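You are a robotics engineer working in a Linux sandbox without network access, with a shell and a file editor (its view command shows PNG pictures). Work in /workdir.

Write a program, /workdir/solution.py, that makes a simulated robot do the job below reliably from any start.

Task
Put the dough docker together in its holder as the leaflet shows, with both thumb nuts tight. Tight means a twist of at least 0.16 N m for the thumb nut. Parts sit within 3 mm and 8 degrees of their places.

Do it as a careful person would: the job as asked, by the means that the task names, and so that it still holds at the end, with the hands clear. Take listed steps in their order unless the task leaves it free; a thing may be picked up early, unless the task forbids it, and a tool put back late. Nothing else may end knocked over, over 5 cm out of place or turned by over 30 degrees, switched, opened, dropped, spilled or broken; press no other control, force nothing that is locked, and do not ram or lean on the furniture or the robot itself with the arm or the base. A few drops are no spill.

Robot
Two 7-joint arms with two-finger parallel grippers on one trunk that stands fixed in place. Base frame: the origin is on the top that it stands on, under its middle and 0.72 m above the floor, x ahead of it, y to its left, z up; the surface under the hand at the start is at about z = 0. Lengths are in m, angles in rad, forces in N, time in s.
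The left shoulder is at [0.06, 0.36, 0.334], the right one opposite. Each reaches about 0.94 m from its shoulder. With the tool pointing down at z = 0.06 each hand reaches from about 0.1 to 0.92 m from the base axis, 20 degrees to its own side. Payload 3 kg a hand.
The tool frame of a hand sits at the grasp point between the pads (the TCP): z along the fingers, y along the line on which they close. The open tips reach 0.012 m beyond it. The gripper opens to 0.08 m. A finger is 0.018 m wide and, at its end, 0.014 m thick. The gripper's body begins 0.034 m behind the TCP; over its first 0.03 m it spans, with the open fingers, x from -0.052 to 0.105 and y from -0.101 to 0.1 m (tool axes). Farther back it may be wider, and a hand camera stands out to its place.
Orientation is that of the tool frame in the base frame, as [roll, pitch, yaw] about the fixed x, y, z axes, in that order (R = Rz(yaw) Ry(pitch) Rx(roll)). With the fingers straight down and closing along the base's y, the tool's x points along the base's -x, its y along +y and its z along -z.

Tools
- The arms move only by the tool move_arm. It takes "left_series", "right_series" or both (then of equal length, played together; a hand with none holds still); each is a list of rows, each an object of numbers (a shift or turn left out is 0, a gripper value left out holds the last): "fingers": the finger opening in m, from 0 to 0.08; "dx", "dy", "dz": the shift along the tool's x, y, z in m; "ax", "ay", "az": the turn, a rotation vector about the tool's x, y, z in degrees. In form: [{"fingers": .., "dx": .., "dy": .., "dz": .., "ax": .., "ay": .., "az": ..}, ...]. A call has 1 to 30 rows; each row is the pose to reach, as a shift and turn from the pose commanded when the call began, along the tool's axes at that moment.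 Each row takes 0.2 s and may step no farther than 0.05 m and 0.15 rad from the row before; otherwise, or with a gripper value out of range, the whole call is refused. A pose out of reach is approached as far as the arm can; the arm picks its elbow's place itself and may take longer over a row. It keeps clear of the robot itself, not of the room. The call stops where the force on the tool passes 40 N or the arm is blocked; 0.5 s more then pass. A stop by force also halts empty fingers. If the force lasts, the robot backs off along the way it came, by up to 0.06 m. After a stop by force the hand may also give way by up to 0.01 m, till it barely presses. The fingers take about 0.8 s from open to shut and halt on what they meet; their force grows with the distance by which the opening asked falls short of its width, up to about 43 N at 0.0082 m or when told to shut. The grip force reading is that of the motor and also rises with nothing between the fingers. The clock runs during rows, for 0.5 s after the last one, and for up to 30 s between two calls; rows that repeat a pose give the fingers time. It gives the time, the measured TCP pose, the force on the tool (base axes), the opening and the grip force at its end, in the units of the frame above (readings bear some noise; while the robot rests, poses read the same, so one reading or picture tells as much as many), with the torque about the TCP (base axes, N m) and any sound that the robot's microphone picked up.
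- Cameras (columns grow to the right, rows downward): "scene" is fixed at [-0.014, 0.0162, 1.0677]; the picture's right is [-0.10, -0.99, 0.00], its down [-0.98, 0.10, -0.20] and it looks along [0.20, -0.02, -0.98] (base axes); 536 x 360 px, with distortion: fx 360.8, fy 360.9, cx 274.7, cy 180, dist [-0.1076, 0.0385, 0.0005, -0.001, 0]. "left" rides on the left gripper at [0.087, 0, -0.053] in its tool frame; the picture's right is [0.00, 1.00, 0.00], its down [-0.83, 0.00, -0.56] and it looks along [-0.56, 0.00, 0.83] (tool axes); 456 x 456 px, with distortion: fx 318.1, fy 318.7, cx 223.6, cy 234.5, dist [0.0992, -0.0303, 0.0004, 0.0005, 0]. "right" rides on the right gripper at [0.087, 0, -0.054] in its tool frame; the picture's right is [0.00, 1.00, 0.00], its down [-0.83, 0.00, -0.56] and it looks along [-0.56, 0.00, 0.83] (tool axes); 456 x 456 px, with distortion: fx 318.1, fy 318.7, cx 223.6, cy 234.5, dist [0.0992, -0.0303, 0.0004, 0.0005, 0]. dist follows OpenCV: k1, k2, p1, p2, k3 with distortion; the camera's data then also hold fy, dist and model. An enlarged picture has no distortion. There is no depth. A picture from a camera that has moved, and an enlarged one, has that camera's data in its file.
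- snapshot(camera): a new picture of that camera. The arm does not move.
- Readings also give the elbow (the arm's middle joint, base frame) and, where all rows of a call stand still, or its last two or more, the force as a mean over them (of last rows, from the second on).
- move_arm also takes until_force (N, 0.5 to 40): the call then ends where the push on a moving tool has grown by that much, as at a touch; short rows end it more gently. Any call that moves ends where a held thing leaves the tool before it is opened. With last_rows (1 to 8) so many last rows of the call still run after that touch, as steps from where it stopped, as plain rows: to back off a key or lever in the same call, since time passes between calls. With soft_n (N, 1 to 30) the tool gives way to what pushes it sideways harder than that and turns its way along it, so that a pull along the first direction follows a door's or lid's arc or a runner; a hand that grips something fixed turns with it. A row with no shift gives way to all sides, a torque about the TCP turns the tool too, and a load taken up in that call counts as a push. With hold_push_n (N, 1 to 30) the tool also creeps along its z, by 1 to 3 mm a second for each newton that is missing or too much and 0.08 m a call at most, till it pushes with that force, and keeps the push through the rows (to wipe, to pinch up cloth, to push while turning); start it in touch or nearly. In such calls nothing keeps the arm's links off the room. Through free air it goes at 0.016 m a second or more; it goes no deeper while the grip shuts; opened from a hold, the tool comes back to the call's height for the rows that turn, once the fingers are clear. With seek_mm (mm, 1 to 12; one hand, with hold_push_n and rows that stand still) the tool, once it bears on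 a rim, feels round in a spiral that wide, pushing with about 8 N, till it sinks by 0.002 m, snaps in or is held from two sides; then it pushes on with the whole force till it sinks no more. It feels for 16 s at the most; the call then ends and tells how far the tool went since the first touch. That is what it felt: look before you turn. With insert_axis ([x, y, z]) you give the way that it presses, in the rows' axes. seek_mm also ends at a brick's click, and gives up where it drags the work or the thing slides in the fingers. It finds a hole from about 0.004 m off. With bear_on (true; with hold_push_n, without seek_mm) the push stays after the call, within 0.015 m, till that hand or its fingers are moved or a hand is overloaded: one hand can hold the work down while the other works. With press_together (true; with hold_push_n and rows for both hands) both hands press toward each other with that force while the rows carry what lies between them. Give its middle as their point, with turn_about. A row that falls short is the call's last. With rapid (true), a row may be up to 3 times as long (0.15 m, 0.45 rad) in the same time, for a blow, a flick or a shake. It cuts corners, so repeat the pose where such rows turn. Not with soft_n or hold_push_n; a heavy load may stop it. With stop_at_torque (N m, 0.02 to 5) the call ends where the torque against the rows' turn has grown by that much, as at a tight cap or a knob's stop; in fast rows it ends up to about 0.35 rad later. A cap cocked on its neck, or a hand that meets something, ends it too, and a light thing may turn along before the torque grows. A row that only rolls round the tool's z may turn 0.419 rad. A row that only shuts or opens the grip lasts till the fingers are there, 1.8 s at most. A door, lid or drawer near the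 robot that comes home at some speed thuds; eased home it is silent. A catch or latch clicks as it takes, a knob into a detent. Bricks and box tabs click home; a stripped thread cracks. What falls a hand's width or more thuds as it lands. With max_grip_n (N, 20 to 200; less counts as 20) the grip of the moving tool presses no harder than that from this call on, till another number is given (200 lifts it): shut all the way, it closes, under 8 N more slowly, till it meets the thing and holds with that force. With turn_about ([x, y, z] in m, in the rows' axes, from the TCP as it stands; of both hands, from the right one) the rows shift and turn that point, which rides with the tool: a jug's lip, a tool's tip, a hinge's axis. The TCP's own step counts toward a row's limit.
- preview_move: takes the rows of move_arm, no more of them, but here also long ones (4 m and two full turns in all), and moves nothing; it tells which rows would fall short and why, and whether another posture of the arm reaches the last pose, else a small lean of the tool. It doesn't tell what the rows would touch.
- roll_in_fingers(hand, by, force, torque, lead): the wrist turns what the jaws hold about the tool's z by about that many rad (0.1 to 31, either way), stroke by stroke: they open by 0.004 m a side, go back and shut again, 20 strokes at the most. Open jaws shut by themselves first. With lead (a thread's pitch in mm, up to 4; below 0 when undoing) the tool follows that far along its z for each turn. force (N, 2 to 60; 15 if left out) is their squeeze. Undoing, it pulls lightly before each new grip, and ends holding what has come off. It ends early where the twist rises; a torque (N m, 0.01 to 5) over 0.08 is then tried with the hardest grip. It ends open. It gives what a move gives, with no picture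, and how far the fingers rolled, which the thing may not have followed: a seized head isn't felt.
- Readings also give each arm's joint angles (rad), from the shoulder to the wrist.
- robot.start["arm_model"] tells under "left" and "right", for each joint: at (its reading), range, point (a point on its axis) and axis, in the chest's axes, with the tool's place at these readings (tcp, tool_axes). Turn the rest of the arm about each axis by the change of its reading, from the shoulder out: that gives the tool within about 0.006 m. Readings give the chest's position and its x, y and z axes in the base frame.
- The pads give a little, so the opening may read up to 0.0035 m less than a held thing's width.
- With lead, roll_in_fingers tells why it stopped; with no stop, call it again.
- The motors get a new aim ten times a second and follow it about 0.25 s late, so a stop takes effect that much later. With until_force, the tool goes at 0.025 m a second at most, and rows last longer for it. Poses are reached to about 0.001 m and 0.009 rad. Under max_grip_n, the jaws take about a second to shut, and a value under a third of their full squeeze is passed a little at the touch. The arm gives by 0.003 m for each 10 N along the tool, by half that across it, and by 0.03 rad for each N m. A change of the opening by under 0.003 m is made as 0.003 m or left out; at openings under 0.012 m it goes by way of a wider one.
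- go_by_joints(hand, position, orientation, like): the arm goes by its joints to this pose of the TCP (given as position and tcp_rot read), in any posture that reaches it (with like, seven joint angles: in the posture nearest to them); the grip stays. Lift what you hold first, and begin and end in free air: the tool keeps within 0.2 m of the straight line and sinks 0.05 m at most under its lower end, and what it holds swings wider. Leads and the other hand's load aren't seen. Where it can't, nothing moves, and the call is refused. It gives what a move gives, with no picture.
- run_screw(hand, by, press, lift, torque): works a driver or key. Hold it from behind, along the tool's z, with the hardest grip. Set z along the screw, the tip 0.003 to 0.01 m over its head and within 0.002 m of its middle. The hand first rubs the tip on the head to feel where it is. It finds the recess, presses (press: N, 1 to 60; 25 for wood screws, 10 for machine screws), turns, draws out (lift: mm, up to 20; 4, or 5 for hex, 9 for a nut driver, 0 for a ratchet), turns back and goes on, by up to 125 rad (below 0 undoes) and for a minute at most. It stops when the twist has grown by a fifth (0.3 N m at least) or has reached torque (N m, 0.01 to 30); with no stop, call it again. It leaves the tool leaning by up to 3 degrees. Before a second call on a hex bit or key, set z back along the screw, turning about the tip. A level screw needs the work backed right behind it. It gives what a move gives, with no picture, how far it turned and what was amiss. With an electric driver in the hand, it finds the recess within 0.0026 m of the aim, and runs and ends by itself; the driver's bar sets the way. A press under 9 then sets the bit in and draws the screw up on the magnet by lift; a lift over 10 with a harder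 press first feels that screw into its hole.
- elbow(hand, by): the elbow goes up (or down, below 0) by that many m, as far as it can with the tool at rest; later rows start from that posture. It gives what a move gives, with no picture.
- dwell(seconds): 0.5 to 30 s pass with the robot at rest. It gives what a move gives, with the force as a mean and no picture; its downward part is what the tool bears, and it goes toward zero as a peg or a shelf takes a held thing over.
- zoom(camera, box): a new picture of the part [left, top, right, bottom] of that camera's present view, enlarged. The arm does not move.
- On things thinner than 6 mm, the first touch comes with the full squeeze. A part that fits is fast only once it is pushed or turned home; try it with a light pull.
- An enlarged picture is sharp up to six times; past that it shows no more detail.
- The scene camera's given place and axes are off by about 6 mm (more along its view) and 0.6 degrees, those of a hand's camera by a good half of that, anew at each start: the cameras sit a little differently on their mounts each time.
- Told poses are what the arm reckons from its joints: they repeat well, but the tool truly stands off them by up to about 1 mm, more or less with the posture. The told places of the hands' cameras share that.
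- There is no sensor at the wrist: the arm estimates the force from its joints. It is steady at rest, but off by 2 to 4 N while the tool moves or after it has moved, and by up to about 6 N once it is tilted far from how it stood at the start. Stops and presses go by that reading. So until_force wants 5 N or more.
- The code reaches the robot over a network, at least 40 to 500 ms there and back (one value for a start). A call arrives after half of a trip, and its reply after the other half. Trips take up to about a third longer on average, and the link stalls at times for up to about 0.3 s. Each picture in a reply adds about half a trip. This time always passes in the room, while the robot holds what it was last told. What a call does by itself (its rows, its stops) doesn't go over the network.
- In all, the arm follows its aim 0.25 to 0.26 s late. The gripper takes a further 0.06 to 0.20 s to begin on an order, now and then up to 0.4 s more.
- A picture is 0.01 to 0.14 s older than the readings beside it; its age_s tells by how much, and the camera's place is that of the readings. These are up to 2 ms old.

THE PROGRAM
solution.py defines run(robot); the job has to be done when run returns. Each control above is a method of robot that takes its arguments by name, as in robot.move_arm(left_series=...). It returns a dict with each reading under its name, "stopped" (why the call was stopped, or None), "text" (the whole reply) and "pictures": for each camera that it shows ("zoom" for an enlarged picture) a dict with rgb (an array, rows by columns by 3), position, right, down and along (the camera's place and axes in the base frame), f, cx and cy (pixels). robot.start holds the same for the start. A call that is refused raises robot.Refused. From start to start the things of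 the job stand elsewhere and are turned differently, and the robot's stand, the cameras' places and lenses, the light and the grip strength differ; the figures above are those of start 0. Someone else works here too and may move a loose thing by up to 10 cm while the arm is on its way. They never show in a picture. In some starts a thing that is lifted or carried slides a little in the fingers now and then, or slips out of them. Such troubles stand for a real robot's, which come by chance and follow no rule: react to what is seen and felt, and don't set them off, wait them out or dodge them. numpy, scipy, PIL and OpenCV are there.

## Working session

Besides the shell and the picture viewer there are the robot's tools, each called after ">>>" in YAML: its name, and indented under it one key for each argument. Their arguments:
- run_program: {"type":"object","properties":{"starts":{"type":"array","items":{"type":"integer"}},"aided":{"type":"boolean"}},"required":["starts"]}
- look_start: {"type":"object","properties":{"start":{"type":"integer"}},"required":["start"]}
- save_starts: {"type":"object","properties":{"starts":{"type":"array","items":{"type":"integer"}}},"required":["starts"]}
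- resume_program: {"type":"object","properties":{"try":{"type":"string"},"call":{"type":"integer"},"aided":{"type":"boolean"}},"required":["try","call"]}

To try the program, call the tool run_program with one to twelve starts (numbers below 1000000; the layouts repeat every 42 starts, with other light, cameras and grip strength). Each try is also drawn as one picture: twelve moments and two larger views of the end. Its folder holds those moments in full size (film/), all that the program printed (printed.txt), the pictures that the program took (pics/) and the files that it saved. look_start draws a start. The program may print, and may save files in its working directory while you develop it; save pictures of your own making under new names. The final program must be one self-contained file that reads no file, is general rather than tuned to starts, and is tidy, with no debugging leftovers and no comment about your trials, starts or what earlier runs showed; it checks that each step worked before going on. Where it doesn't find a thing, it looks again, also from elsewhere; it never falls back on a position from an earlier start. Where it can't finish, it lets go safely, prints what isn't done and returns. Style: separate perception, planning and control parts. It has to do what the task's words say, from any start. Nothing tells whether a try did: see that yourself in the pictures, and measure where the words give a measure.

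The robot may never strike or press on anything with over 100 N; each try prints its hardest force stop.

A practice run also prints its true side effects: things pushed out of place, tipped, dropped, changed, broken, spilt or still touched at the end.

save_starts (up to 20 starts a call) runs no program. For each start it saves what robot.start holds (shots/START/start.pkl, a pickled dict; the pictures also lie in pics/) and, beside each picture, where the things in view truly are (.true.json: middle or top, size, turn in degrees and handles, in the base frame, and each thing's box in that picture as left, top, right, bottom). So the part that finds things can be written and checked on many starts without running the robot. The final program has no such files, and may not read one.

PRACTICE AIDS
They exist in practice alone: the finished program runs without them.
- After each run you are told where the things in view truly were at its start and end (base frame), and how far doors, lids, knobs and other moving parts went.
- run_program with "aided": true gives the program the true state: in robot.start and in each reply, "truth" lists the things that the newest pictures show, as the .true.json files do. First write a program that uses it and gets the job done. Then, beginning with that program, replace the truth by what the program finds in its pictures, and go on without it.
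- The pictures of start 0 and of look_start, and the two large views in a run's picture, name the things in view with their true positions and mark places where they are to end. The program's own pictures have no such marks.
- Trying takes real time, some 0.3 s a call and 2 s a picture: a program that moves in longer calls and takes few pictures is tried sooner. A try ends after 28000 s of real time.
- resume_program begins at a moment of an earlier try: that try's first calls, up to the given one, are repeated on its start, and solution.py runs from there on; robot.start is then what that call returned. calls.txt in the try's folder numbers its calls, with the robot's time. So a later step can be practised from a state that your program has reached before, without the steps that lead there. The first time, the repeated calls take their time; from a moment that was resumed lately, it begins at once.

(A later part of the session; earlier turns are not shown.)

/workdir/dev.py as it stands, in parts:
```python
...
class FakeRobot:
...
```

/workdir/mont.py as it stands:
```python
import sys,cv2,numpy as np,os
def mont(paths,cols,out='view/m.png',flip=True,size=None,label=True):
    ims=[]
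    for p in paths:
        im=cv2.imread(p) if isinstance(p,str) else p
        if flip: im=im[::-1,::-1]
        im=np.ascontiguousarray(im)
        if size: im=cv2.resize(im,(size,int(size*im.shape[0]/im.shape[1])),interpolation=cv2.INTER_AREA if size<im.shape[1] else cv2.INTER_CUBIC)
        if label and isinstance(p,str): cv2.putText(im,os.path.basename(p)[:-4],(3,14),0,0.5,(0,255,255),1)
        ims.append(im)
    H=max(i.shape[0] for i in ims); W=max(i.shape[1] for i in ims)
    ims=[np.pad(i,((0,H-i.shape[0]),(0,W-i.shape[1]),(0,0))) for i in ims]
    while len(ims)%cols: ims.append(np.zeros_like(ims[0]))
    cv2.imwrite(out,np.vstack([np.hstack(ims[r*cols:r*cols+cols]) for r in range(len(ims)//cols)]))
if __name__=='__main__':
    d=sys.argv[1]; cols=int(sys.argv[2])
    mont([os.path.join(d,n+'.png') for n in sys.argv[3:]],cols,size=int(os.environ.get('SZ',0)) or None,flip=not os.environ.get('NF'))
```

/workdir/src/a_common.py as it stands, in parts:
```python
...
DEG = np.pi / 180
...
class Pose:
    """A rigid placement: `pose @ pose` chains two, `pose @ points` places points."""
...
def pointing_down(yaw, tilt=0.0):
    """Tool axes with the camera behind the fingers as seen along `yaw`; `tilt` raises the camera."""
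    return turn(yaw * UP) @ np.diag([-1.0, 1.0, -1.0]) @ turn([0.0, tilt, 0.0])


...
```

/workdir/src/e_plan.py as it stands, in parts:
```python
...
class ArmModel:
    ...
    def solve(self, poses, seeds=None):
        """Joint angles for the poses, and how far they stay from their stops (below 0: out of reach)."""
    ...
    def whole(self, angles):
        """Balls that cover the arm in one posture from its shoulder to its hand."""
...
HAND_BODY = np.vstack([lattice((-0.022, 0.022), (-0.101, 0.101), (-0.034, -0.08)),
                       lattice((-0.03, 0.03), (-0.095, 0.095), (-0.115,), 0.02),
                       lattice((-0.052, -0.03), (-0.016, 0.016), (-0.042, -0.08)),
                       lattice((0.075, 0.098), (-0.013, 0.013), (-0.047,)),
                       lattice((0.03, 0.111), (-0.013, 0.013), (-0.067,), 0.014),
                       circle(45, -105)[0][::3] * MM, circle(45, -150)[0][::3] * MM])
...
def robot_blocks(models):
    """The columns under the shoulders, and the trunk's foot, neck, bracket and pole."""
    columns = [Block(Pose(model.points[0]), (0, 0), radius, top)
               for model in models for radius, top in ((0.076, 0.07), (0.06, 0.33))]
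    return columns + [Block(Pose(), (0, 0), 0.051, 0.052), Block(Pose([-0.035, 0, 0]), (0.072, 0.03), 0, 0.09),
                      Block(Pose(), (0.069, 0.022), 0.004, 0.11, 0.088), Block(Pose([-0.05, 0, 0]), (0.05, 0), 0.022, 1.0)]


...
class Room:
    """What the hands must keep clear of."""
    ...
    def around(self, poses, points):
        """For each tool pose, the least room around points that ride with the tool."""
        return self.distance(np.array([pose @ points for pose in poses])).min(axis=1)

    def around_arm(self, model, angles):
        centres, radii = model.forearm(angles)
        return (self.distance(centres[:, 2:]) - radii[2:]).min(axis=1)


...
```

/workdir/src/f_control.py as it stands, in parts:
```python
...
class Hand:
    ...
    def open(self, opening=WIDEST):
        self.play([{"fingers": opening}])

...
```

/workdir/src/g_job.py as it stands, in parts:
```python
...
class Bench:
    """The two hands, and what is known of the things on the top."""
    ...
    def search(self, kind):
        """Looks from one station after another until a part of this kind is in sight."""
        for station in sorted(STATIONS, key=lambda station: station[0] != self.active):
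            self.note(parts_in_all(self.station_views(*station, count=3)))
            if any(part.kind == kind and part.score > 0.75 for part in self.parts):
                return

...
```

>>> run_program:
  starts: [0]
  aided: true

```text
start 0: the program ran to its end; ended at 58 s after 111 calls; force stops 0; side effects: none; picture: runs/017_start0/film.png
truly, at the start (base frame, m): brass collar middle [0.154, 0.058, 0.005], turned 38.0 degrees; pin wheel middle [0.239, 0.174, 0.005], turned 106.0 degrees; red spacer middle [0.131, 0.14, 0.005], turned -85.0 degrees; pin wheel middle [0.136, 0.244, 0.005], turned 179.0 degrees; red spacer middle [0.372, 0.076, 0.005], turned 97.0 degrees; pin wheel middle [0.326, 0.142, 0.005], turned -2.0 degrees; red spacer middle [0.409, -0.275, 0.005], turned 20.0 degrees; pin wheel middle [0.407, -0.135, 0.005], turned 64.0 degrees; red spacer middle [0.094, 0.059, 0.005], turned 17.0 degrees; pin wheel middle [0.463, 0.122, 0.005], turned -86.0 degrees; red spacer middle [0.227, -0.338, 0.005], turned -142.0 degrees; pin wheel middle [0.243, 0.29, 0.005], turned 68.0 degrees; brass collar middle [0.134, -0.079, 0.005], turned 123.0 degrees; side plate middle [0.315, -0.106, 0.005], turned 147.0 degrees; thumb nut middle [0.193, -0.187, 0.008], turned -100.0 degrees; thumb nut middle [0.251, -0.089, 0.008], turned -168.0 degrees
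truly, at the end (base frame, m): brass collar middle [0.154, 0.058, 0.005], turned 38.0 degrees; pin wheel middle [0.239, 0.174, 0.005], turned 106.0 degrees; red spacer middle [0.131, 0.14, 0.005], turned -85.0 degrees; pin wheel middle [0.136, 0.244, 0.005], turned 179.0 degrees; red spacer middle [0.372, 0.076, 0.005], turned 97.0 degrees; pin wheel middle [0.326, 0.142, 0.005], turned -2.0 degrees; pin wheel middle [0.407, -0.135, 0.005], turned 64.0 degrees; red spacer middle [0.094, 0.059, 0.005], turned 17.0 degrees; pin wheel middle [0.463, 0.122, 0.005], turned -86.0 degrees; red spacer middle [0.227, -0.338, 0.005], turned -142.0 degrees; pin wheel middle [0.243, 0.29, 0.005], turned 68.0 degrees; brass collar middle [0.134, -0.079, 0.005], turned 123.0 degrees; thumb nut middle [0.193, -0.187, 0.008], turned -100.0 degrees; thumb nut middle [0.251, -0.089, 0.008], turned -168.0 degrees; docker frame middle [0.324, 0.02, 0.086], turned -90.0 degrees; oil cruet middle [0.375, 0.37, 0.063], turned -85.0 degrees
```

```bash
cd /workdir; python3 - <<'E'
import pickle,glob
out=pickle.load(open(sorted(glob.glob('runs/*/prev.pkl'))[-1],'rb'))
for o in (out[0],out[2],out[13]): print(o[:4],o[4][:700]); print()
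E
```

```text
('A', -45, 0.28, 0.1) right hand would fall short: row 7, 8, 9, 10, 11, 12, 13, 14, 15, 16, 17, 18, 19, 20, 21, 22, 23, 24, 25, 26 (row 7: the arm would meet the other arm; short by 0.003 m and 0.0 rad; no clear posture reaches the last pose from here)

('A', -45, 0.28, 0.2) right hand would fall short: row 5, 6, 7, 8, 9, 10, 11, 12, 13, 14, 15, 16, 17, 18, 19, 20, 21, 22, 23, 24, 25, 26 (row 5: joint 7 at its end (1 is at the shoulder); short by 0.003 m and 0.0 rad; no clear posture reaches the last pose from here)

('A', 0, 0.015, 0.15) right hand would fall short: row 9, 10, 11, 12, 13, 14, 15, 16, 17, 18, 19, 20, 21, 22, 23, 24, 25, 26 (row 9: the arm would meet the robot's body; short by 0.011 m and 0.0 rad; no clear posture reaches the last pose from here)
```

```bash
cd /workdir; cat > t9.py <<'E'
from dev import *
import re
out=pickle.load(open('runs/017_start0/prev.pkl','rb'))
b=Bench(FakeRobot(0)); M=b.models['right']; ML=b.models['left']
tab={}
for name,h,z,x,text,qL in out:
    m=re.search(r'\(row (\d+): (.*?);',text)
    if not m: tab.setdefault((h,z,x),[]).append('ok'); continue
    y=0.1+0.012*(int(m.group(1))-1); pose=Pose([x,y,z],pointing_down(h*DEG))
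    why={'the arm would meet the other arm':'A',"the arm would meet the robot's body":'B'}.get(m.group(2),m.group(2)[:7])
    room=Room(robot_blocks(b.models.values()),cKDTree([[0,0,-9]]),ML.whole(qL))
    q=M.solve([pose])[0]
    tab.setdefault((h,z,x),[]).append('%.3f %-7s body %3.0f arm %3.0f'%(y,why,1e3*room.around([pose],HAND_BODY)[0],1e3*room.around_arm(M,q)[0]))
for k,v in tab.items(): print(k,' | '.join(v))
E
python3 t9.py
```

```text
(-45, 0.28, 0.1) 0.172 A       body  22 arm  14 | 0.172 A       body  41 arm  19 | 0.148 A       body  19 arm  32
(-45, 0.28, 0.15) 0.184 A       body  15 arm  32 | 0.208 A       body  18 arm  16 | 0.136 A       body  12 arm  50
(-45, 0.28, 0.2) 0.148 joint 7 body  37 arm  50 | 0.196 A       body  20 arm  49 | 0.148 joint 7 body  16 arm  50
(-45, 0.28, 0.25) 0.184 A       body  24 arm  50 | 0.220 A       body  16 arm  50 | ok
(-45, 0.015, 0.1) 0.100 B       body  -4 arm -30 | 0.100 B       body  -4 arm -30 | 0.100 B       body  -4 arm -30
(-45, 0.015, 0.15) 0.184 B       body  19 arm -20 | 0.184 B       body  19 arm -20 | 0.184 B       body  19 arm -20
(-45, 0.015, 0.2) 0.208 B       body  23 arm  24 | 0.208 B       body  23 arm  24 | 0.208 B       body  23 arm  24
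(-45, 0.015, 0.25) 0.352 A       body  45 arm  27 | 0.352 A       body  45 arm  32 | 0.340 A       body  40 arm  40
(0, 0.28, 0.1) 0.148 A       body  17 arm  33 | 0.172 A       body   4 arm  20 | 0.112 A       body  24 arm  18
(0, 0.28, 0.15) 0.148 A       body  25 arm  50 | 0.184 A       body  15 arm  34 | 0.148 A       body   7 arm  50
(0, 0.28, 0.2) 0.184 A       body  14 arm  50 | 0.208 A       body  15 arm  50 | 0.208 A       body  14 arm  50
(0, 0.28, 0.25) 0.244 A       body  18 arm  50 | 0.268 A       body  23 arm  50 | 0.232 A       body  16 arm  50
(0, 0.015, 0.1) 0.172 B       body  13 arm  -5 | 0.172 B       body  13 arm  -5 | 0.172 B       body  13 arm  -5
(0, 0.015, 0.15) 0.196 B       body  17 arm  28 | 0.196 B       body  17 arm  28 | 0.196 B       body  17 arm  28
(0, 0.015, 0.2) 0.256 B       body  23 arm  28 | 0.256 B       body  23 arm  36 | 0.256 B       body  23 arm  34
(0, 0.015, 0.25) 0.292 B       body  24 arm  50 | 0.292 B       body  24 arm  50 | 0.292 B       body  24 arm  50
(60, 0.28, 0.1) 0.196 A       body  -8 arm  -7 | 0.172 A       body  26 arm  20 | 0.172 A       body  16 arm  20
(60, 0.28, 0.15) 0.196 A       body  -2 arm  24 | 0.220 A       body -15 arm   9 | 0.148 A       body  20 arm  50
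(60, 0.28, 0.2) 0.184 A       body  21 arm  50 | 0.220 A       body  15 arm  45 | 0.172 A       body   9 arm  50
(60, 0.28, 0.25) 0.208 A       body  16 arm  50 | 0.232 A       body  17 arm  50 | ok
(60, 0.015, 0.1) 0.208 B       body  14 arm  -4 | 0.208 B       body  14 arm  -4 | 0.208 B       body  14 arm  -4
(60, 0.015, 0.15) 0.196 B       body  19 arm  28 | 0.196 B       body  19 arm  28 | 0.208 B       body   8 arm  29
(60, 0.015, 0.2) 0.220 B       body  19 arm  50 | 0.220 B       body  19 arm  50 | 0.220 B       body  19 arm  50
(60, 0.015, 0.25) 0.292 B       body  23 arm  50 | 0.292 B       body  23 arm  50 | 0.292 B       body  23 arm  50
(120, 0.28, 0.1) 0.196 A       body  20 arm  -7 | 0.172 A       body  50 arm  20 | 0.160 A       body  22 arm  27
(120, 0.28, 0.15) 0.196 A       body  25 arm  24 | 0.220 A       body  28 arm   9 | 0.184 A       body  18 arm  34
(120, 0.28, 0.2) 0.220 A       body  24 arm  50 | 0.244 A       body  26 arm  32 | 0.256 A       body  12 arm  50
(120, 0.28, 0.25) 0.292 A       body  18 arm  50 | 0.304 A       body  24 arm  50 | ok
(120, 0.015, 0.1) 0.100 B       body  -3 arm  13 | 0.100 B       body  -3 arm  13 | 0.100 B       body  -3 arm  13
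(120, 0.015, 0.15) 0.244 B       body  18 arm   6 | 0.244 B       body  18 arm  17 | 0.244 B       body  18 arm   3
(120, 0.015, 0.2) 0.292 A       body  29 arm   9 | 0.304 B       body  21 arm   8 | 0.304 B       body  21 arm  19
(120, 0.015, 0.25) 0.364 B       body  20 arm  36 | 0.364 A       body  20 arm  37 | 0.364 A       body  20 arm  50
```

```bash
cd /workdir; cat t5.py col.py; python3 -c "
import json,glob
for s in (0,17,5):
    d={}
    for f in glob.glob('shots/%d/pics/*.true.json'%s):
        t=json.load(open(f)); t=t if isinstance(t,list) else t.get('things',t)
        for o in t: d[o['name']]=o
    print(s,[(k,v.get('middle'),v.get('size')) for k,v in d.items() if 'leaflet' in k or 'cruet' in k or 'chilli' in k])
"
```

```text
from t4 import *
FR[12]=np.array([0.28,-0.13]); FR[33]=FR[34]=np.array([0.28,-0.03])
import collections; C=collections.Counter(); t0=time.time()
class R: pass
for s in range(42):
    st,T,models,parts,frame=scene(s); A=frame.t; pts=[]
    rb=R(); rb.start=st; hands={h:Hand(rb,h) for h in SIDES}
    for dx,h in ((0.0,0.09),(0.075,0.09),(0.145,0.126)):
        pts.append(lattice((A[0]+dx-0.024,A[0]+dx+0.024),(A[1]+0.326,A[1]+0.374),np.arange(0,h,0.006),0.006))
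    leaf=[t for t in T if 'docker leaflet' in t['name']]
    if leaf:
        L=upright(leaf[0]['centre'][:2]+[0],(leaf[0]['yaw']+90)*DEG)
        for z in np.arange(0,0.24,0.006): pts.append(L@lattice((-0.089+z*0.62,-0.08+z*0.62),(-0.21,0.21),(z,),0.006))
    tree=cKDTree(np.vstack(pts))
    m=[round(models[h].solve([Pose([*A[:2],0.135],pointing_down(y*DEG,t*DEG)) for y in(-15,15) for t in (0,14)])[1].min(),2) for h in SIDES]
    C[('reach',tuple(np.round(A[:2],2).tolist()),str(m))]+=1
    for p in parts:
        top=dict(nut=0.17,plate=0.144,collar=0.135,spacer=0.08,wheel=0.06)[p.kind]
        blocks=robot_blocks(models.values())+holder_blocks(frame,top)+[block_of(o) for o in parts if o is not p]
        rooms={h:Room(blocks,tree,hands[o].parked_balls) for h,o in (SIDES,SIDES[::-1])}
        G=sorted(plan_grasps(p,models,rooms),key=lambda g:g.cost)
        C[round(tilt_of(G[0].pose)/DEG) if G else None]+=1
        if not G or G[0].cost>2.6:
            t=time.time(); S=plan_slides(p,models,rooms)
            print(s,p.kind,np.round(p.pose.t[:2]-A[:2],3),G and round(G[0].cost,1),S and (S[0][0].side,round(heading(S[0][0].pose)/DEG),round(tilt_of(S[0][0].pose)/DEG),round(S[0][0].cost,1),np.round(S[0][1][:2],3).tolist()),'%.1fs'%(time.time()-t))
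print(C)
from dev import *
import json
NAME={'brass collar':'collar','red spacer':'spacer','pin wheel':'wheel','side plate':'plate','thumb nut':'nut'}
def truth(s):
    T={}
    for f in glob.glob(f'shots/{s%42}/pics/*.true.json'):
        for t in json.load(open(f))['things']: T[(t['name'],tuple(np.round(t['centre'],2)))]=t
    return list(T.values())
if __name__=='__main__':
  acc={}
  for s in range(46):
    st=pickle.load(open(f'shots/{s}/start.pkl','rb'))
    for h in ('left','right'):
        v=View(undist(st['pictures'][h]),Pose())
        im=np.log(v.image)*2; base=np.median(im[:300].reshape(-1,3),0)
        for t in truth(s):
            k=NAME.get(t['name'])
            if not k: continue
            c=np.array(t['centre'])*[1,1,2]; px=v.project(c)
            if not(30<px[0]<425 and 30<px[1]<290): continue
            S=dict(collar=Ring(12.5,9),spacer=Ring(11,10),wheel=Wheel(19,9),nut=Nut(),plate=Plate())[k]
            f=locate(v,S,[upright(c,(t['yaw']-90*(k=='plate'))*DEG)],0.012,[.01,.01,.0003,.002,.002,.1])
            a=np.arange(16)*np.pi/8
            p=f.pose@(np.c_[np.cos(a),np.sin(a),0*a]*0.0085)
            col=np.median(sample(im,v.project(p))[:,0],0)-base
            acc.setdefault(k,[]).append([col[0]-col[1],col[2]-col[1],col.mean(),f.score,s])
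  for k,a in acc.items():
    a=np.array(a); print(k,len(a)); print(np.round(np.quantile(a[:,:4],[0,.05,.5,.95,1],axis=0).T,2))
0 []
17 []
5 []
```

```bash
cd /workdir; ls; wc -l src/*.py; cat build.py; cat ed.py
```

```text
build.py
cal.py
cal2.py
cal3.py
col.py
dev.py
devtail.py
ed.py
explib.py
f.sh
frames.pkl
hook_phase.py
hook_prev.py
lg.py
mont.py
pics
runs
shots
solution.py
src
start0
stats.py
t1.py
t2.py
t3.py
t4.py
t5.py
t6.py
t7.py
t8.py
t9.py
tri.py
view
   88 src/a_common.py
  182 src/b_models.py
  196 src/c_vision.py
  200 src/d_survey.py
  337 src/e_plan.py
  138 src/f_control.py
  470 src/g_job.py
 1611 total
import glob,sys
s=''.join(open(f).read() for f in sorted(glob.glob('/workdir/src/*.py')))
if 'final' not in sys.argv:
    s+=open('/workdir/devtail.py').read()
    for a in sys.argv[1:]: s+=open(a).read()
open('/workdir/solution.py','w').write(s); compile(s,'solution.py','exec'); print(len(s.split('\n')),'lines')
def sub(p,a,b,n=1):
    p='/workdir/'+p if '/' in p or p.startswith('dev') else __import__('glob').glob('/workdir/src/%s*.py'%p)[0]
    s=open(p).read(); assert s.count(a)>=1,('missing',a[:60]); assert n==0 or s.count(a)==n,('count',s.count(a),a[:60]); open(p,'w').write(s.replace(a,b))
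def between(p,a,b,new):
    p=__import__('glob').glob('/workdir/src/%s*.py'%p)[0]
    s=open(p).read(); i=s.index(a); j=s.index(b,i+1) if b else len(s); open(p,'w').write(s[:i]+new+s[j:])
```

```bash
cd /workdir; cat src/a_common.py src/b_models.py
```

```text
"""Puts the dough docker together in its holder and tightens its two thumb nuts.

The file has four parts: perception (what the hand cameras show), planning (which hand goes
where, clear of what), control (the calls to the robot) and the job itself.
Lengths are in metres and angles in radians unless a name or a comment says otherwise.
"""
from dataclasses import dataclass
from functools import cached_property

import cv2
import numpy as np
from scipy.optimize import least_squares
from scipy.spatial import cKDTree
from scipy.spatial.transform import Rotation

MM = 1e-3
DEG = np.pi / 180
UP = np.array([0.0, 0.0, 1.0])
SIDES = ("left", "right")


def turn(vector):
    """The rotation matrix of a rotation vector."""
    return cv2.Rodrigues(np.asarray(vector, float))[0]


def turn_vector(matrix):
    return Rotation.from_matrix(matrix).as_rotvec()


def wrap(angle, period=2 * np.pi):
    return (angle + period / 2) % period - period / 2


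class Pose:
    """A rigid placement: `pose @ pose` chains two, `pose @ points` places points."""

    def __init__(self, t=(0.0, 0.0, 0.0), R=None):
        self.t = np.array(t, float)
        self.R = np.eye(3) if R is None else np.array(R, float)

    def __matmul__(self, other):
        if isinstance(other, Pose):
            return Pose(self @ other.t, self.R @ other.R)
        return np.asarray(other, float) @ self.R.T + self.t

    def inverse(self):
        return Pose(-self.R.T @ self.t, self.R.T)

    def shifted(self, shift):
        return Pose(self.t + shift, self.R)

    def at_height(self, z):
        return Pose([self.t[0], self.t[1], z], self.R)

    def turned(self, vector, about=None):
        """Turned by a rotation vector of the outer frame, about a point (or its own origin)."""
        about = self.t if about is None else about
        rotation = turn(vector)
        return Pose(about + rotation @ (self.t - about), rotation @ self.R)

    @property
    def yaw(self):
        return float(np.arctan2(self.R[1, 0], self.R[0, 0]))

    @property
    def lean(self):
        """The angle between its z axis and the vertical."""
        return float(np.arccos(np.clip(self.R[2, 2], -1, 1)))


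def upright(position, yaw=0.0):
    return Pose(position, turn(yaw * UP))


def pointing_down(yaw, tilt=0.0):
    """Tool axes with the camera behind the fingers as seen along `yaw`; `tilt` raises the camera."""
    return turn(yaw * UP) @ np.diag([-1.0, 1.0, -1.0]) @ turn([0.0, tilt, 0.0])


def heading(tool):
    """The yaw of a tool pose, as `pointing_down` counts it."""
    return float(np.arctan2(-tool.R[0, 1], tool.R[1, 1]))


def tilt_of(tool):
    """The tilt of a tool pose, as `pointing_down` counts it."""
    return float(np.arctan2(tool.R[2, 0], -tool.R[2, 2]))


# ======================================================================================
# Perception: the shapes of the things
# ======================================================================================

def circle(radius, z, x=0.0, start=0.0, stop=2 * np.pi):
    """Points and tangents along a level circle or arc (mm)."""
    count = int((32 if radius < 4.2 else 48 if radius < 7.5 else 80) * (stop - start) / (2 * np.pi) + 0.5)
    a = start + (np.arange(count) + 0.5) * (stop - start) / count
    points = np.c_[x + radius * np.cos(a), radius * np.sin(a), np.full(count, z)]
    return points, np.c_[-np.sin(a), np.cos(a), np.zeros(count)]


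def segment(start, stop, step=0.8):
    """Points and tangents along a straight edge (mm)."""
    start, stop = np.array(start, float), np.array(stop, float)
    length = np.linalg.norm(stop - start)
    count = max(2, int(length / step))
    points = start + np.outer((np.arange(count) + 0.5) / count, stop - start)
    return points, np.tile((stop - start) / length, (count, 1))


def flanks(start, stop, radii, eye, step=0.8):
    """The two outline edges of a cylinder or slim cone as seen from `eye` (mm)."""
    start, stop = np.array(start, float), np.array(stop, float)
    side = np.cross(stop - start, eye - start)
    side /= np.linalg.norm(side) + 1e-9
    return [segment(start + s * radii[0] * side, stop + s * radii[1] * side, step) for s in (-1, 1)]


class Shape:
    """A solid that tells which of its edges an eye sees. Its own figures are in mm."""
    yaws = (0.0,)
    usual_score = 0.9

    def curves(self, eye):
        raise NotImplementedError

    def contains(self, points):
        raise NotImplementedError

    def edges(self, eye):
        """Points (m) and tangents of the edges in sight of `eye` (m), in the shape's frame."""
        eye = np.asarray(eye) / MM
        points, tangents = (np.vstack(part) for part in zip(*self.curves(eye)))
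        towards = eye - points
        towards /= np.linalg.norm(towards, axis=1, keepdims=True)
        probes = points[:, None] + np.geomspace(0.6, 50, 22)[:, None] * towards[:, None]
        seen = ~self.contains(probes).any(axis=1)
        return points[seen] * MM, tangents[seen]


def in_tube(points, inner, outer, low, high, x=0.0, slack=0.15):
    radius, z = np.hypot(points[..., 0] - x, points[..., 1]), points[..., 2]
    return (radius > inner + slack) & (radius < outer - slack) & (z > low + slack) & (z < high - slack)


class Ring(Shape):
    """A chamfered ring. As with every part, the origin is the middle of its upper face."""

    def __init__(self, radius, height, bore=5.5, mouth=1.0, bevel=0.5):
        self.radius, self.height, self.bore, self.mouth, self.bevel = radius, height, bore, mouth, bevel

    def curves(self, eye):
        r, h, b = self.radius, self.height, self.bevel
        return [circle(self.bore + self.mouth, 0), circle(self.bore, -self.mouth),
                circle(self.bore, self.mouth - h), circle(r - b, 0), circle(r, -b), circle(r, b - h),
                *flanks((0, 0, -b), (0, 0, b - h), (r, r), eye)]

    def contains(self, points):
        depth = -points[..., 2]
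        inner = self.bore + np.maximum(0, self.mouth - depth)
        outer = self.radius - np.maximum(0, self.bevel - depth)
        return in_tube(points, inner, outer, -self.height, 0)


class Wheel(Ring):
    """A hub with twelve pins, the first along x."""
    PITCH = np.pi / 6
    REACH = 29.0
    PIN_RADII = (3.5, 1.7)
    yaws = np.arange(0, 30, 6) * DEG
    usual_score = 0.76

    def curves(self, eye):
        r = self.radius
        found = [circle(self.bore, -self.mouth), circle(self.bore, -self.mouth),
                 circle(self.bore, self.mouth - self.height), circle(r - self.bevel, 0), circle(r, -self.bevel)]
        middle = np.array([0, 0, -self.height / 2])
        for a in np.arange(12) * self.PITCH:
            out = np.array([np.cos(a), np.sin(a), 0])
            found += flanks(middle + (r + 1) * out, middle + (self.REACH - 1) * out, self.PIN_RADII, eye, 1.3)
        return found

    def contains(self, points):
        radius = np.hypot(points[..., 0], points[..., 1])
        off = wrap(np.arctan2(points[..., 1], points[..., 0]), self.PITCH)
        along = radius * np.cos(off)
        beside = np.hypot(radius * np.sin(off), points[..., 2] + self.height / 2)
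        girth = np.interp(along, (self.radius + 1, self.REACH - 1), self.PIN_RADII) - 0.5
        return super().contains(points) | ((along > self.radius) & (along < self.REACH) & (beside < girth))


class Nut(Shape):
    """A knurled head on a short neck."""
    radius, height, bore, face, head = 12.9, 16.0, 3.3, 12.0, 12.0

    def curves(self, eye):
        return [circle(self.bore, 0), circle(self.bore, 0), circle(self.face, 0), circle(self.face, -self.head),
                *flanks((0, 0, -1), (0, 0, 1 - self.head), (self.radius, self.radius), eye)]

    def contains(self, points):
        return in_tube(points, self.bore, self.face, -self.head, 0)


STUD_SPAN = 52.0


class Plate(Shape):
    """The side plate, its two holes along x."""
    radius, height, bore, half = 14.0, 9.0, 3.55, STUD_SPAN / 2
    yaws = np.arange(0, 180, 7.5) * DEG

    def curves(self, eye):
        r, found = self.radius, []
        for s in (-1, 1):
            found += [circle(self.bore, 0, s * self.half)] * 2
            for z in (0, -self.height):
                found += [circle(r, z, s * self.half, -s * np.pi / 2, -s * np.pi / 2 + np.pi),
                          segment((-self.half, s * r, z), (self.half, s * r, z), 1.5)]
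        return found

    def contains(self, points):
        x, y, z = np.abs(points[..., 0]), points[..., 1], points[..., 2]
        body = np.hypot(np.maximum(0, x - self.half), y) < self.radius - 0.15
        return body & (np.hypot(x - self.half, y) > self.bore + 0.15) & (z < -0.15) & (z > 0.15 - self.height)


class Stud(Shape):
    """The upper end of the axle or of the bridge post; the origin is the tip of its thread."""
    LENGTH = 19.0

    def __init__(self, radius, bevel, bare):
        self.radius, self.bevel, self.bare = radius, bevel, bare

    def curves(self, eye):
        r, top, b = self.radius, -self.LENGTH, self.bevel
        found = [circle(2, 0), circle(2, 0), *flanks((0, 0, 0), (0, 0, -2), (2, 3), eye, 0.5),
                 *flanks((0, 0, -2), (0, 0, max(top, -self.bare)), (3, 3), eye, 0.6)]
        if self.bare > self.LENGTH:
            found += [circle(3, top + 0.3), circle(r - b, top), circle(r, top - b)]
        if self.bare > self.LENGTH + 3:
            found += flanks((0, 0, top - b), (0, 0, -self.bare), (r, r), eye)
        return found

    def contains(self, points):
        z = points[..., 2]
        shaft = self.radius - np.maximum(0, z + self.LENGTH + self.bevel)
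        outer = np.where(z > -self.LENGTH, np.minimum(2.9, 2 - z / 2), shaft)
        return in_tube(points, -1, outer, -150, 0)


class Frame(Shape):
    """The tops of the axle and the bridge post; the origin is the axle's tip, x points to the handle.

    `bare` tells how far below their tips the two stand free.
    """

    def __init__(self, bare=(45.0, 40.0)):
        both = ((Stud(5.0, 0.6, bare[0]), np.zeros(3)), (Stud(9.0, 0.0, bare[1]), np.array([STUD_SPAN, 0, 0])))
        self.studs = [(stud, at) for stud, at in both if stud.bare > 0]

    def curves(self, eye):
        return [(points + at, tangents) for stud, at in self.studs for points, tangents in stud.curves(eye - at)]

    def contains(self, points):
        return np.any([stud.contains(points - at) for stud, at in self.studs], axis=0)


SHAPES = {"collar": Ring(12.5, 9.0), "spacer": Ring(11.0, 10.0), "wheel": Wheel(19.0, 9.0),
          "plate": Plate(), "nut": Nut()}
```

```bash
cd /workdir; cat src/e_plan.py
```

```text
# ======================================================================================
# Planning: the arms, the room they have, and the choice of a grasp
# ======================================================================================

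class ArmModel:
    """The kinematics of one arm, for many postures at once."""
    EASY = np.array([0.0, 0.2, 0.0, 2.2, 0.0, 0.8, -0.6])
    ELBOW_SWING = 0.9

    def __init__(self, start, side):
        model = start["arm_model"][side]
        chest = Pose(start["chest position"], np.transpose(start["chest axes"]))
        self.rest, self.limits = np.array(model["at"]), np.array(model["range"]).T
        self.limits[:, 2] = -self.ELBOW_SWING, self.ELBOW_SWING
        self.points = chest @ model["point"]
        self.axes = np.array([axis / np.linalg.norm(axis) for axis in np.array(model["axis"]) @ chest.R.T])
        self.tool = chest @ Pose(model["tcp"], Rotation.from_matrix(np.transpose(model["tool_axes"])).as_matrix())

    def forward(self, angles):
        """The tool's positions and axes, and each joint's point and axis."""
        R, t = np.tile(np.eye(3), (len(angles), 1, 1)), np.zeros((len(angles), 3))
        points, axes = [], []
        for point, axis, change in zip(self.points, self.axes, (angles - self.rest).T):
            points.append(R @ point + t)
            axes.append(R @ axis)
            R = R @ Rotation.from_rotvec(np.outer(change, axis)).as_matrix()
            t = points[-1] - R @ point
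        return R @ self.tool.t + t, R @ self.tool.R, np.stack(points, 1), np.stack(axes, 1)

    def facing(self, poses):
        """Easy postures that face the poses and have the wrist rolled for them."""
        angles = np.tile(self.EASY, (len(poses), 1))
        ahead = np.array([pose.t for pose in poses]) - self.points[0]
        angles[:, 0] = np.arctan2(ahead[:, 1], ahead[:, 0]) * self.axes[0, 2]
        _, R, _, axes = self.forward(angles)
        roll = np.array([heading(pose) - heading(Pose(R=now)) for pose, now in zip(poses, R)]) * np.sign(axes[:, 6, 2])
        middle = self.limits[:, 6].mean()
        angles[:, 6] = np.clip(middle + wrap(angles[:, 6] + roll - middle), *self.limits[:, 6])
        return angles

    def solve(self, poses, seeds=None):
        """Joint angles for the poses, and how far they stay from their stops (below 0: out of reach)."""
        seeds = self.facing(poses) if seeds is None else np.broadcast_to(seeds, (len(poses), 7))
        goal_t, goal_R = np.array([pose.t for pose in poses]), np.array([pose.R for pose in poses])
        angles = seeds.copy()
        for count in range(50):
            t, R, points, axes = self.forward(angles)
            error = np.c_[goal_t - t, 0.3 * turn_vector(goal_R @ R.transpose(0, 2, 1))]
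            jacobian = np.concatenate([np.cross(axes, t[:, None] - points), 0.3 * axes], axis=2).transpose(0, 2, 1)
            inverse = np.linalg.solve(jacobian @ jacobian.transpose(0, 2, 1) + 1e-4 * np.eye(6), jacobian).transpose(0, 2, 1)
            wish = 0.5 * (np.clip(angles, self.limits[0] + 0.4, self.limits[1] - 0.4) - angles) + 0.04 * (seeds - angles)
            wish *= count < 42
            step = wish + np.einsum("nij,nj->ni", inverse, error - np.einsum("nij,nj->ni", jacobian, wish))
            angles = np.clip(angles + step / np.maximum(1, np.abs(step).max(axis=1, keepdims=True) / 0.3), *self.limits)
        margin = np.minimum(angles - self.limits[0], self.limits[1] - angles).min(axis=1)
        return angles, np.where(np.linalg.norm(error, axis=1) < MM, margin, -1.0)

    def forearm(self, angles):
        """Balls (centres, radii) that cover the arm from the elbow to the wrist."""
        _, R, points, axes = self.forward(angles)
        elbow, wrist, side = points[:, 3], points[:, 4], points[:, 4] - 0.075 * axes[:, 5]
        knuckle = points[:, 6] - 0.107 * R[:, :, 2]
        centres = [elbow, 0.7 * elbow + 0.3 * wrist, 0.45 * elbow + 0.55 * wrist, 0.25 * elbow + 0.75 * side,
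                   side, wrist, (wrist + knuckle) / 2, knuckle]
        return np.stack(centres, 1), np.array([0.11, 0.08, 0.07, 0.055, 0.056, 0.056, 0.056, 0.056])

    def whole(self, angles):
        """Balls that cover the arm in one posture from its shoulder to its hand."""
        t, _, points, axes = (found[0] for found in self.forward(angles[None]))
        centres, radii = self.forearm(angles[None])
        shoulder = [points[1] + s * out * axes[1] - drop * UP for s in (-1, 1) for out, drop in ((0.07, 0), (0.035, 0.08))]
        upper = [points[1] + share * (points[3] - points[1]) for share in (0.3, 0.6)]
        return np.vstack([centres[0], shoulder, upper, (t + points[6]) / 2]), np.r_[radii, [0.06] * 4, 0.08, 0.08, 0.12]


def lattice(xs, ys, zs, step=0.011):
    """Points on the level layers `zs` of a box."""
    spans = (np.linspace(low, high, int(np.ceil((high - low) / step)) + 1) for low, high in (xs, ys))
    return np.stack(np.meshgrid(*spans, zs), axis=-1).reshape(-1, 3)


FINGER_TIP = 0.012
HAND_BODY = np.vstack([lattice((-0.022, 0.022), (-0.101, 0.101), (-0.034, -0.08)),
                       lattice((-0.03, 0.03), (-0.095, 0.095), (-0.115,), 0.02),
                       lattice((-0.052, -0.03), (-0.016, 0.016), (-0.042, -0.08)),
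                       lattice((0.075, 0.098), (-0.013, 0.013), (-0.047,)),
                       lattice((0.03, 0.111), (-0.013, 0.013), (-0.067,), 0.014),
                       circle(45, -105)[0][::3] * MM, circle(45, -150)[0][::3] * MM])


def finger_points(opening, width):
    """Points on all that the fingers sweep as they close from this opening to this width."""
    one = np.vstack([lattice((-0.009, 0.009), (width / 2, opening / 2 + 0.014), (FINGER_TIP, 0.002), 0.007),
                     lattice((-0.011, 0.011), (width / 2, opening / 2 + 0.026), (-0.014,), 0.013)])
    return np.vstack([one, one * (1, -1, 1)])


@dataclass
class Block:
    """An upright box with rounded corners."""
    pose: Pose
    half: tuple
    radius: float
    top: float
    bottom: float = -1.0

    def distance(self, points):
        local = np.abs((points[..., :2] - self.pose.t[:2]) @ turn(self.pose.yaw * UP)[:2, :2])
        beside = np.linalg.norm(np.maximum(local - self.half, 0), axis=-1) - self.radius
        above = np.maximum(points[..., 2] - self.top, self.bottom - points[..., 2])
        return np.hypot(np.maximum(beside, 0), np.maximum(above, 0)) + np.minimum(np.maximum(beside, above), 0)


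def block_of(part):
    reach = (Wheel.REACH if part.kind == "wheel" else part.shape.radius) * MM
    return Block(part.pose, (Plate.half * MM * (part.kind == "plate"), 0.0), reach, part.pose.t[2])


def holder_blocks(frame, stack_top):
    """The holder with its rails and handle rest, and the frame with what is on its axle."""
    def block(back, front, half, radius, top):
        return Block(frame @ Pose([(back + front) / 2, 0, 0]), ((front - back) / 2, half), radius, top)

    tip, span = frame.t[2], STUD_SPAN * MM
    return [block(*HOLDER[0], HOLDER[1], 0, 0.011), block(HOLDER[0][0], 0.09, HOLDER[1], 0, 0.022),
            block(0.139, 0.164, 0.027, 0, 0.092), block(span, 0.19, 0, 0.016, 0.098),
            block(0, 0, 0, 0.005, tip), block(span, span, 0, 0.009, tip),
            block(0, 0, 0, Wheel.REACH * MM, min(stack_top, tip - 0.029)),
            block(0, span, 0, 0.014, stack_top * (stack_top > tip - 0.015))]


def robot_blocks(models):
    """The columns under the shoulders, and the trunk's foot, neck, bracket and pole."""
    columns = [Block(Pose(model.points[0]), (0, 0), radius, top)
               for model in models for radius, top in ((0.076, 0.07), (0.06, 0.33))]
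    return columns + [Block(Pose(), (0, 0), 0.051, 0.052), Block(Pose([-0.035, 0, 0]), (0.072, 0.03), 0, 0.09),
                      Block(Pose(), (0.069, 0.022), 0.004, 0.11, 0.088), Block(Pose([-0.05, 0, 0]), (0.05, 0), 0.022, 1.0)]


def columns_under(points, known, step=6 * MM):
    """Fills the space under raised points, leaving out specks and the blocks that are known anyway."""
    points = points[np.min([block.distance(points) for block in known], axis=0) > 0.02]
    cells, counts = np.unique(np.round(points / step), axis=0, return_counts=True)
    tree = cKDTree(cells)
    cells = cells[np.array([counts[near].sum() for near in tree.query_ball_point(cells, 2.5)]) >= 45]
    filled = [cell - (0, 0, drop) for cell in cells for drop in range(int(cell[2]))]
    return np.unique(np.reshape(filled + [(0, 0, -1000)], (-1, 3)), axis=0) * step


class Room:
    """What the hands must keep clear of."""
    FAR = 0.06

    def __init__(self, blocks, columns, balls):
        self.blocks, self.columns, self.balls = blocks, columns, balls

    def distance(self, points):
        flat = points.reshape(-1, 3)
        nearest = np.minimum(self.columns.query(flat, distance_upper_bound=2 * self.FAR)[0] - 3 * MM, 2 * self.FAR)
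        middle = flat.mean(axis=0)
        reach = np.linalg.norm(flat - middle, axis=1).max() + 2 * self.FAR
        for block in self.blocks:
            if block.distance(middle) < reach:
                nearest = np.minimum(nearest, block.distance(flat))
        for centre, radius in zip(*self.balls):
            if np.linalg.norm(centre - middle) - radius < reach:
                nearest = np.minimum(nearest, np.linalg.norm(flat - centre, axis=1) - radius)
        return nearest.reshape(points.shape[:-1])

    def around(self, poses, points):
        """For each tool pose, the least room around points that ride with the tool."""
        return self.distance(np.array([pose @ points for pose in poses])).min(axis=1)

    def around_arm(self, model, angles):
        centres, radii = model.forearm(angles)
        return (self.distance(centres[:, 2:]) - radii[2:]).min(axis=1)


TRAVEL_HEIGHT = 0.28
WIDTHS = {"collar": 0.025, "spacer": 0.022, "wheel": 0.057, "plate": 0.028, "nut": 0.026}
WIDEST, SPARE_OPENING = 0.08, 0.012


@dataclass
class Reach:
    """A tool pose near the top, with the posture in which the arm comes to rest above it."""
    side: str
    pose: Pose
    opening: float
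    angles: np.ndarray
    cost: float


def backed_off(pose, height):
    """The pose drawn back along the fingers until it is at this height."""
    return pose.shifted(pose.R[:, 2] * (height - pose.t[2]) / pose.R[2, 2])


def shortfall(have, want):
    return np.maximum(0, 1 - have / want) ** 2


def rate_reaches(side, model, room, poses, opening, width):
    """The poses that the arm can come down to, and close its fingers at, with room to spare."""
    fingers = room.around(poses, finger_points(opening, width))
    body = np.full(len(poses), room.FAR)
    free = np.flatnonzero(fingers > 1 * MM)
    for rise in (0, 0.025, 0.06, 0.15, 0.26):
        if len(free):
            raised = [backed_off(poses[i], poses[i].t[2] + rise) for i in free]
            body[free] = np.minimum(body[free], room.around(raised, HAND_BODY))
            free = free[body[free] > 3 * MM]
    if not len(free):
        return []
    poses = [poses[i] for i in free]
    low, low_margin = model.solve(poses)
    high, high_margin = model.solve([backed_off(pose, TRAVEL_HEIGHT) for pose in poses], low)
    margin = np.minimum(low_margin, high_margin)
    arm = np.minimum(room.around_arm(model, low), room.around_arm(model, high))
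    stretch = np.array([np.linalg.norm((pose.t - model.points[0])[:2]) for pose in poses])
    costs = (shortfall(fingers[free], 0.008) + 2 * shortfall(body[free], 0.025) + 2 * shortfall(arm, 0.03)
             + 1.5 * shortfall(margin, 0.35) + 2 * np.maximum(0, stretch - 0.55)
             + 0.06 * np.abs([heading(pose) for pose in poses]))
    return [Reach(side, pose, opening, angles, cost) for pose, angles, cost, ok
            in zip(poses, high, costs, (margin > 0.04) & (arm > 0)) if ok]


def tips_at(point, yaw, tilt, height, aside=0.0):
    """The tool pose whose fingertips have a point this far aside, and their lowest edge at this height."""
    R = pointing_down(yaw, tilt)
    on_pad = np.array([0.008 * min(0, np.sin(tilt)), aside, 0.008])
    return Pose(point - R @ on_pad, R).at_height(height + FINGER_TIP * np.cos(tilt) + 0.009 * abs(np.sin(tilt)))


def follow(tool, part, before):
    """A tool pose that was planned for a part at the pose `before`, moved along with the part."""
    spin = wrap(part.pose.yaw - before.yaw) if len(part.shape.yaws) > 1 else 0.0
    return tool.turned(spin * UP, before.t).shifted((part.pose.t - before.t) * (1, 1, 0))


def grasp_yaws(part):
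    """A wheel is taken by two pins on each side, and the plate across its width."""
    if part.kind == "wheel":
        return part.pose.yaw + (np.arange(12) + 0.5) * Wheel.PITCH
    if part.kind == "plate":
        return part.pose.yaw + np.arange(2) * np.pi
    return np.arange(24) * np.pi / 12


def plan_grasps(part, models, rooms):
    """Ways to take a part. Where an upright hand is cramped, it tilts, or it stands aside with its
    fingers wide open, so that they sweep the part to their middle as they close."""
    width, height = WIDTHS[part.kind], 0.005 if part.kind == "nut" else 0.0015
    sweep = (WIDEST - width - SPARE_OPENING) / 2
    grasps = []
    for tilts, aside, extra in (((0,), 0, 0.0), ((14,), 0, 0.35), ((0, 14), sweep, 0.6),
                                ((-25, -18, -10, 30), 0, 0.9), ((-25, -18, -10), sweep, 1.2)):
        if not any(grasp.cost < extra for grasp in grasps):
            poses = [tips_at(part.pose.t, yaw, tilt * DEG, height, offset)
                     for yaw in grasp_yaws(part) for tilt in tilts for offset in {-aside, aside}]
            opening = WIDEST if aside else width + SPARE_OPENING
            for side in rooms:
                for grasp in rate_reaches(side, models[side], rooms[side], poses, opening, width):
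                    grasp.cost += extra + 0.4 * abs(tilt_of(grasp.pose))
                    grasps.append(grasp)
    return grasps


def rim_of(part):
    """Points round a part that lies flat."""
    block = block_of(part)
    ends = [circle(block.radius / MM, 0, x / MM)[0][::4] for x in np.linspace(-1, 1, 5) * block.half[0]]
    return part.pose @ (np.vstack(ends) * MM - 4 * MM * UP)


def plan_slides(part, models, rooms):
    """Ways to slide a part out into the open under both fingertips or one: (reach, shift) pairs."""
    room = next(iter(rooms.values()))
    shifts = [length * np.array([np.cos(a), np.sin(a), 0]) for a in np.arange(16) * np.pi / 8 for length in (0.04, 0.07)]
    passing = np.array([room.distance(rim_of(part) + np.linspace(0.25, 1, 4)[:, None, None] * shift).min() for shift in shifts])
    openness = room.distance(np.array([part.pose.t + shift for shift in shifts]) + 0.05 * UP)
    reaches = []
    for opening, aside in ((0.0, 0.0), (WIDEST, WIDEST / 2 + 0.007)):
        poses = [tips_at(part.pose.t, yaw, tilt * DEG, part.pose.t[2], offset)
                 for yaw in np.arange(24) * np.pi / 12 for tilt in (0, -14, -28, 25) for offset in {-aside, aside}]
        reaches += [reach for side in rooms for reach in rate_reaches(side, models[side], rooms[side], poses, opening, opening)]
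    slides = []
    for reach in sorted(reaches, key=lambda reach: reach.cost + abs(tilt_of(reach.pose)))[:6]:
        room, fingers = rooms[reach.side], finger_points(reach.opening, reach.opening)
        ends = models[reach.side].solve([reach.pose.shifted(shift) for shift in shifts], reach.angles)[1]
        for shift, least, gain, margin in zip(shifts, passing, openness, ends):
            way = [reach.pose.shifted(share * shift) for share in (0.25, 0.5, 0.75, 1)]
            if margin > 0.04 and room.around(way, HAND_BODY).min() > 3 * MM and room.around(way, fingers).min() > 1 * MM:
                slides.append((reach.cost + abs(tilt_of(reach.pose)) + shortfall(least, 0.004) - 30 * gain, reach, shift))
    return [slide[1:] for slide in sorted(slides, key=lambda slide: slide[0])]


def plan_rest(kind, side, model, room, tilt):
    """An open place on the top where a hand with this tilt can put down what it holds."""
    spots = lattice((0.15, 0.55), (-0.36, 0.36), (0.005,), 0.02)
    reach = {"wheel": 0.029, "plate": 0.04}.get(kind, 0.013)
    costs = (2 * shortfall(room.distance(spots) - reach, 0.04) + 3 * shortfall(room.distance(spots + 0.05 * UP), 0.12)
             + 0.3 * np.abs(spots[:, 1]))
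    best = np.argsort(costs)[:30]
    poses = [Pose(spots[i] + 0.01 * UP, pointing_down(yaw, tilt))
             for i in best[room.distance(spots[best]) > reach + 0.008] for yaw in np.arange(4) * np.pi / 2]
    rests = rate_reaches(side, model, room, poses, WIDTHS[kind] + SPARE_OPENING, 0.0) if poses else []
    return min(rests, key=lambda rest: rest.cost, default=None)


def plan_nudge(wheel, seat, side, model, room):
    """Tool poses that bring a corner of the closed fingertips between two pins and turn the wheel to its seat."""
    error = wrap(wheel.yaw - seat.yaw, Wheel.PITCH)

    def wedge(gap, corner, radius, off):
        R = pointing_down(gap + np.pi - corner * np.pi / 4, -12 * DEG)
        point = wheel.at_height(seat.t[2] - 4 * MM).t + radius * np.array([np.cos(gap + off), np.sin(gap + off), 0])
        return Pose(point - R @ (-0.009, corner * 0.014, FINGER_TIP - 2.5 * MM), R)

    ways = []
    for gap in seat.yaw + (np.arange(12) + 0.5) * Wheel.PITCH:
        for corner in (-1, 1):
            way = [wedge(gap, corner, *stop) for stop in ((0.037, error), (0.026, error), (0.0235, -0.15 * error), (0.037, 0))]
            reaches = rate_reaches(side, model, room, way[:3], 0.0, 0.0)
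            if len(reaches) == 3:
                ways.append((max(reach.cost for reach in reaches), reaches[0], way))
    return min(ways, key=lambda way: way[0])[1:] if ways else None


def deepest_over_studs(tool, frame):
    """The lowest height of the tool at which the hand's body still clears the tips of both studs."""
    body = tool @ HAND_BODY
    tips = frame @ np.array([[0, 0, 0], [STUD_SPAN * MM, 0, 0]])
    over = np.linalg.norm(body[:, None, :2] - tips[:, :2], axis=2).min(axis=1) < 0.014
    return frame.t[2] + 0.006 - np.min(body[over, 2] - tool.t[2], initial=0.034)
```

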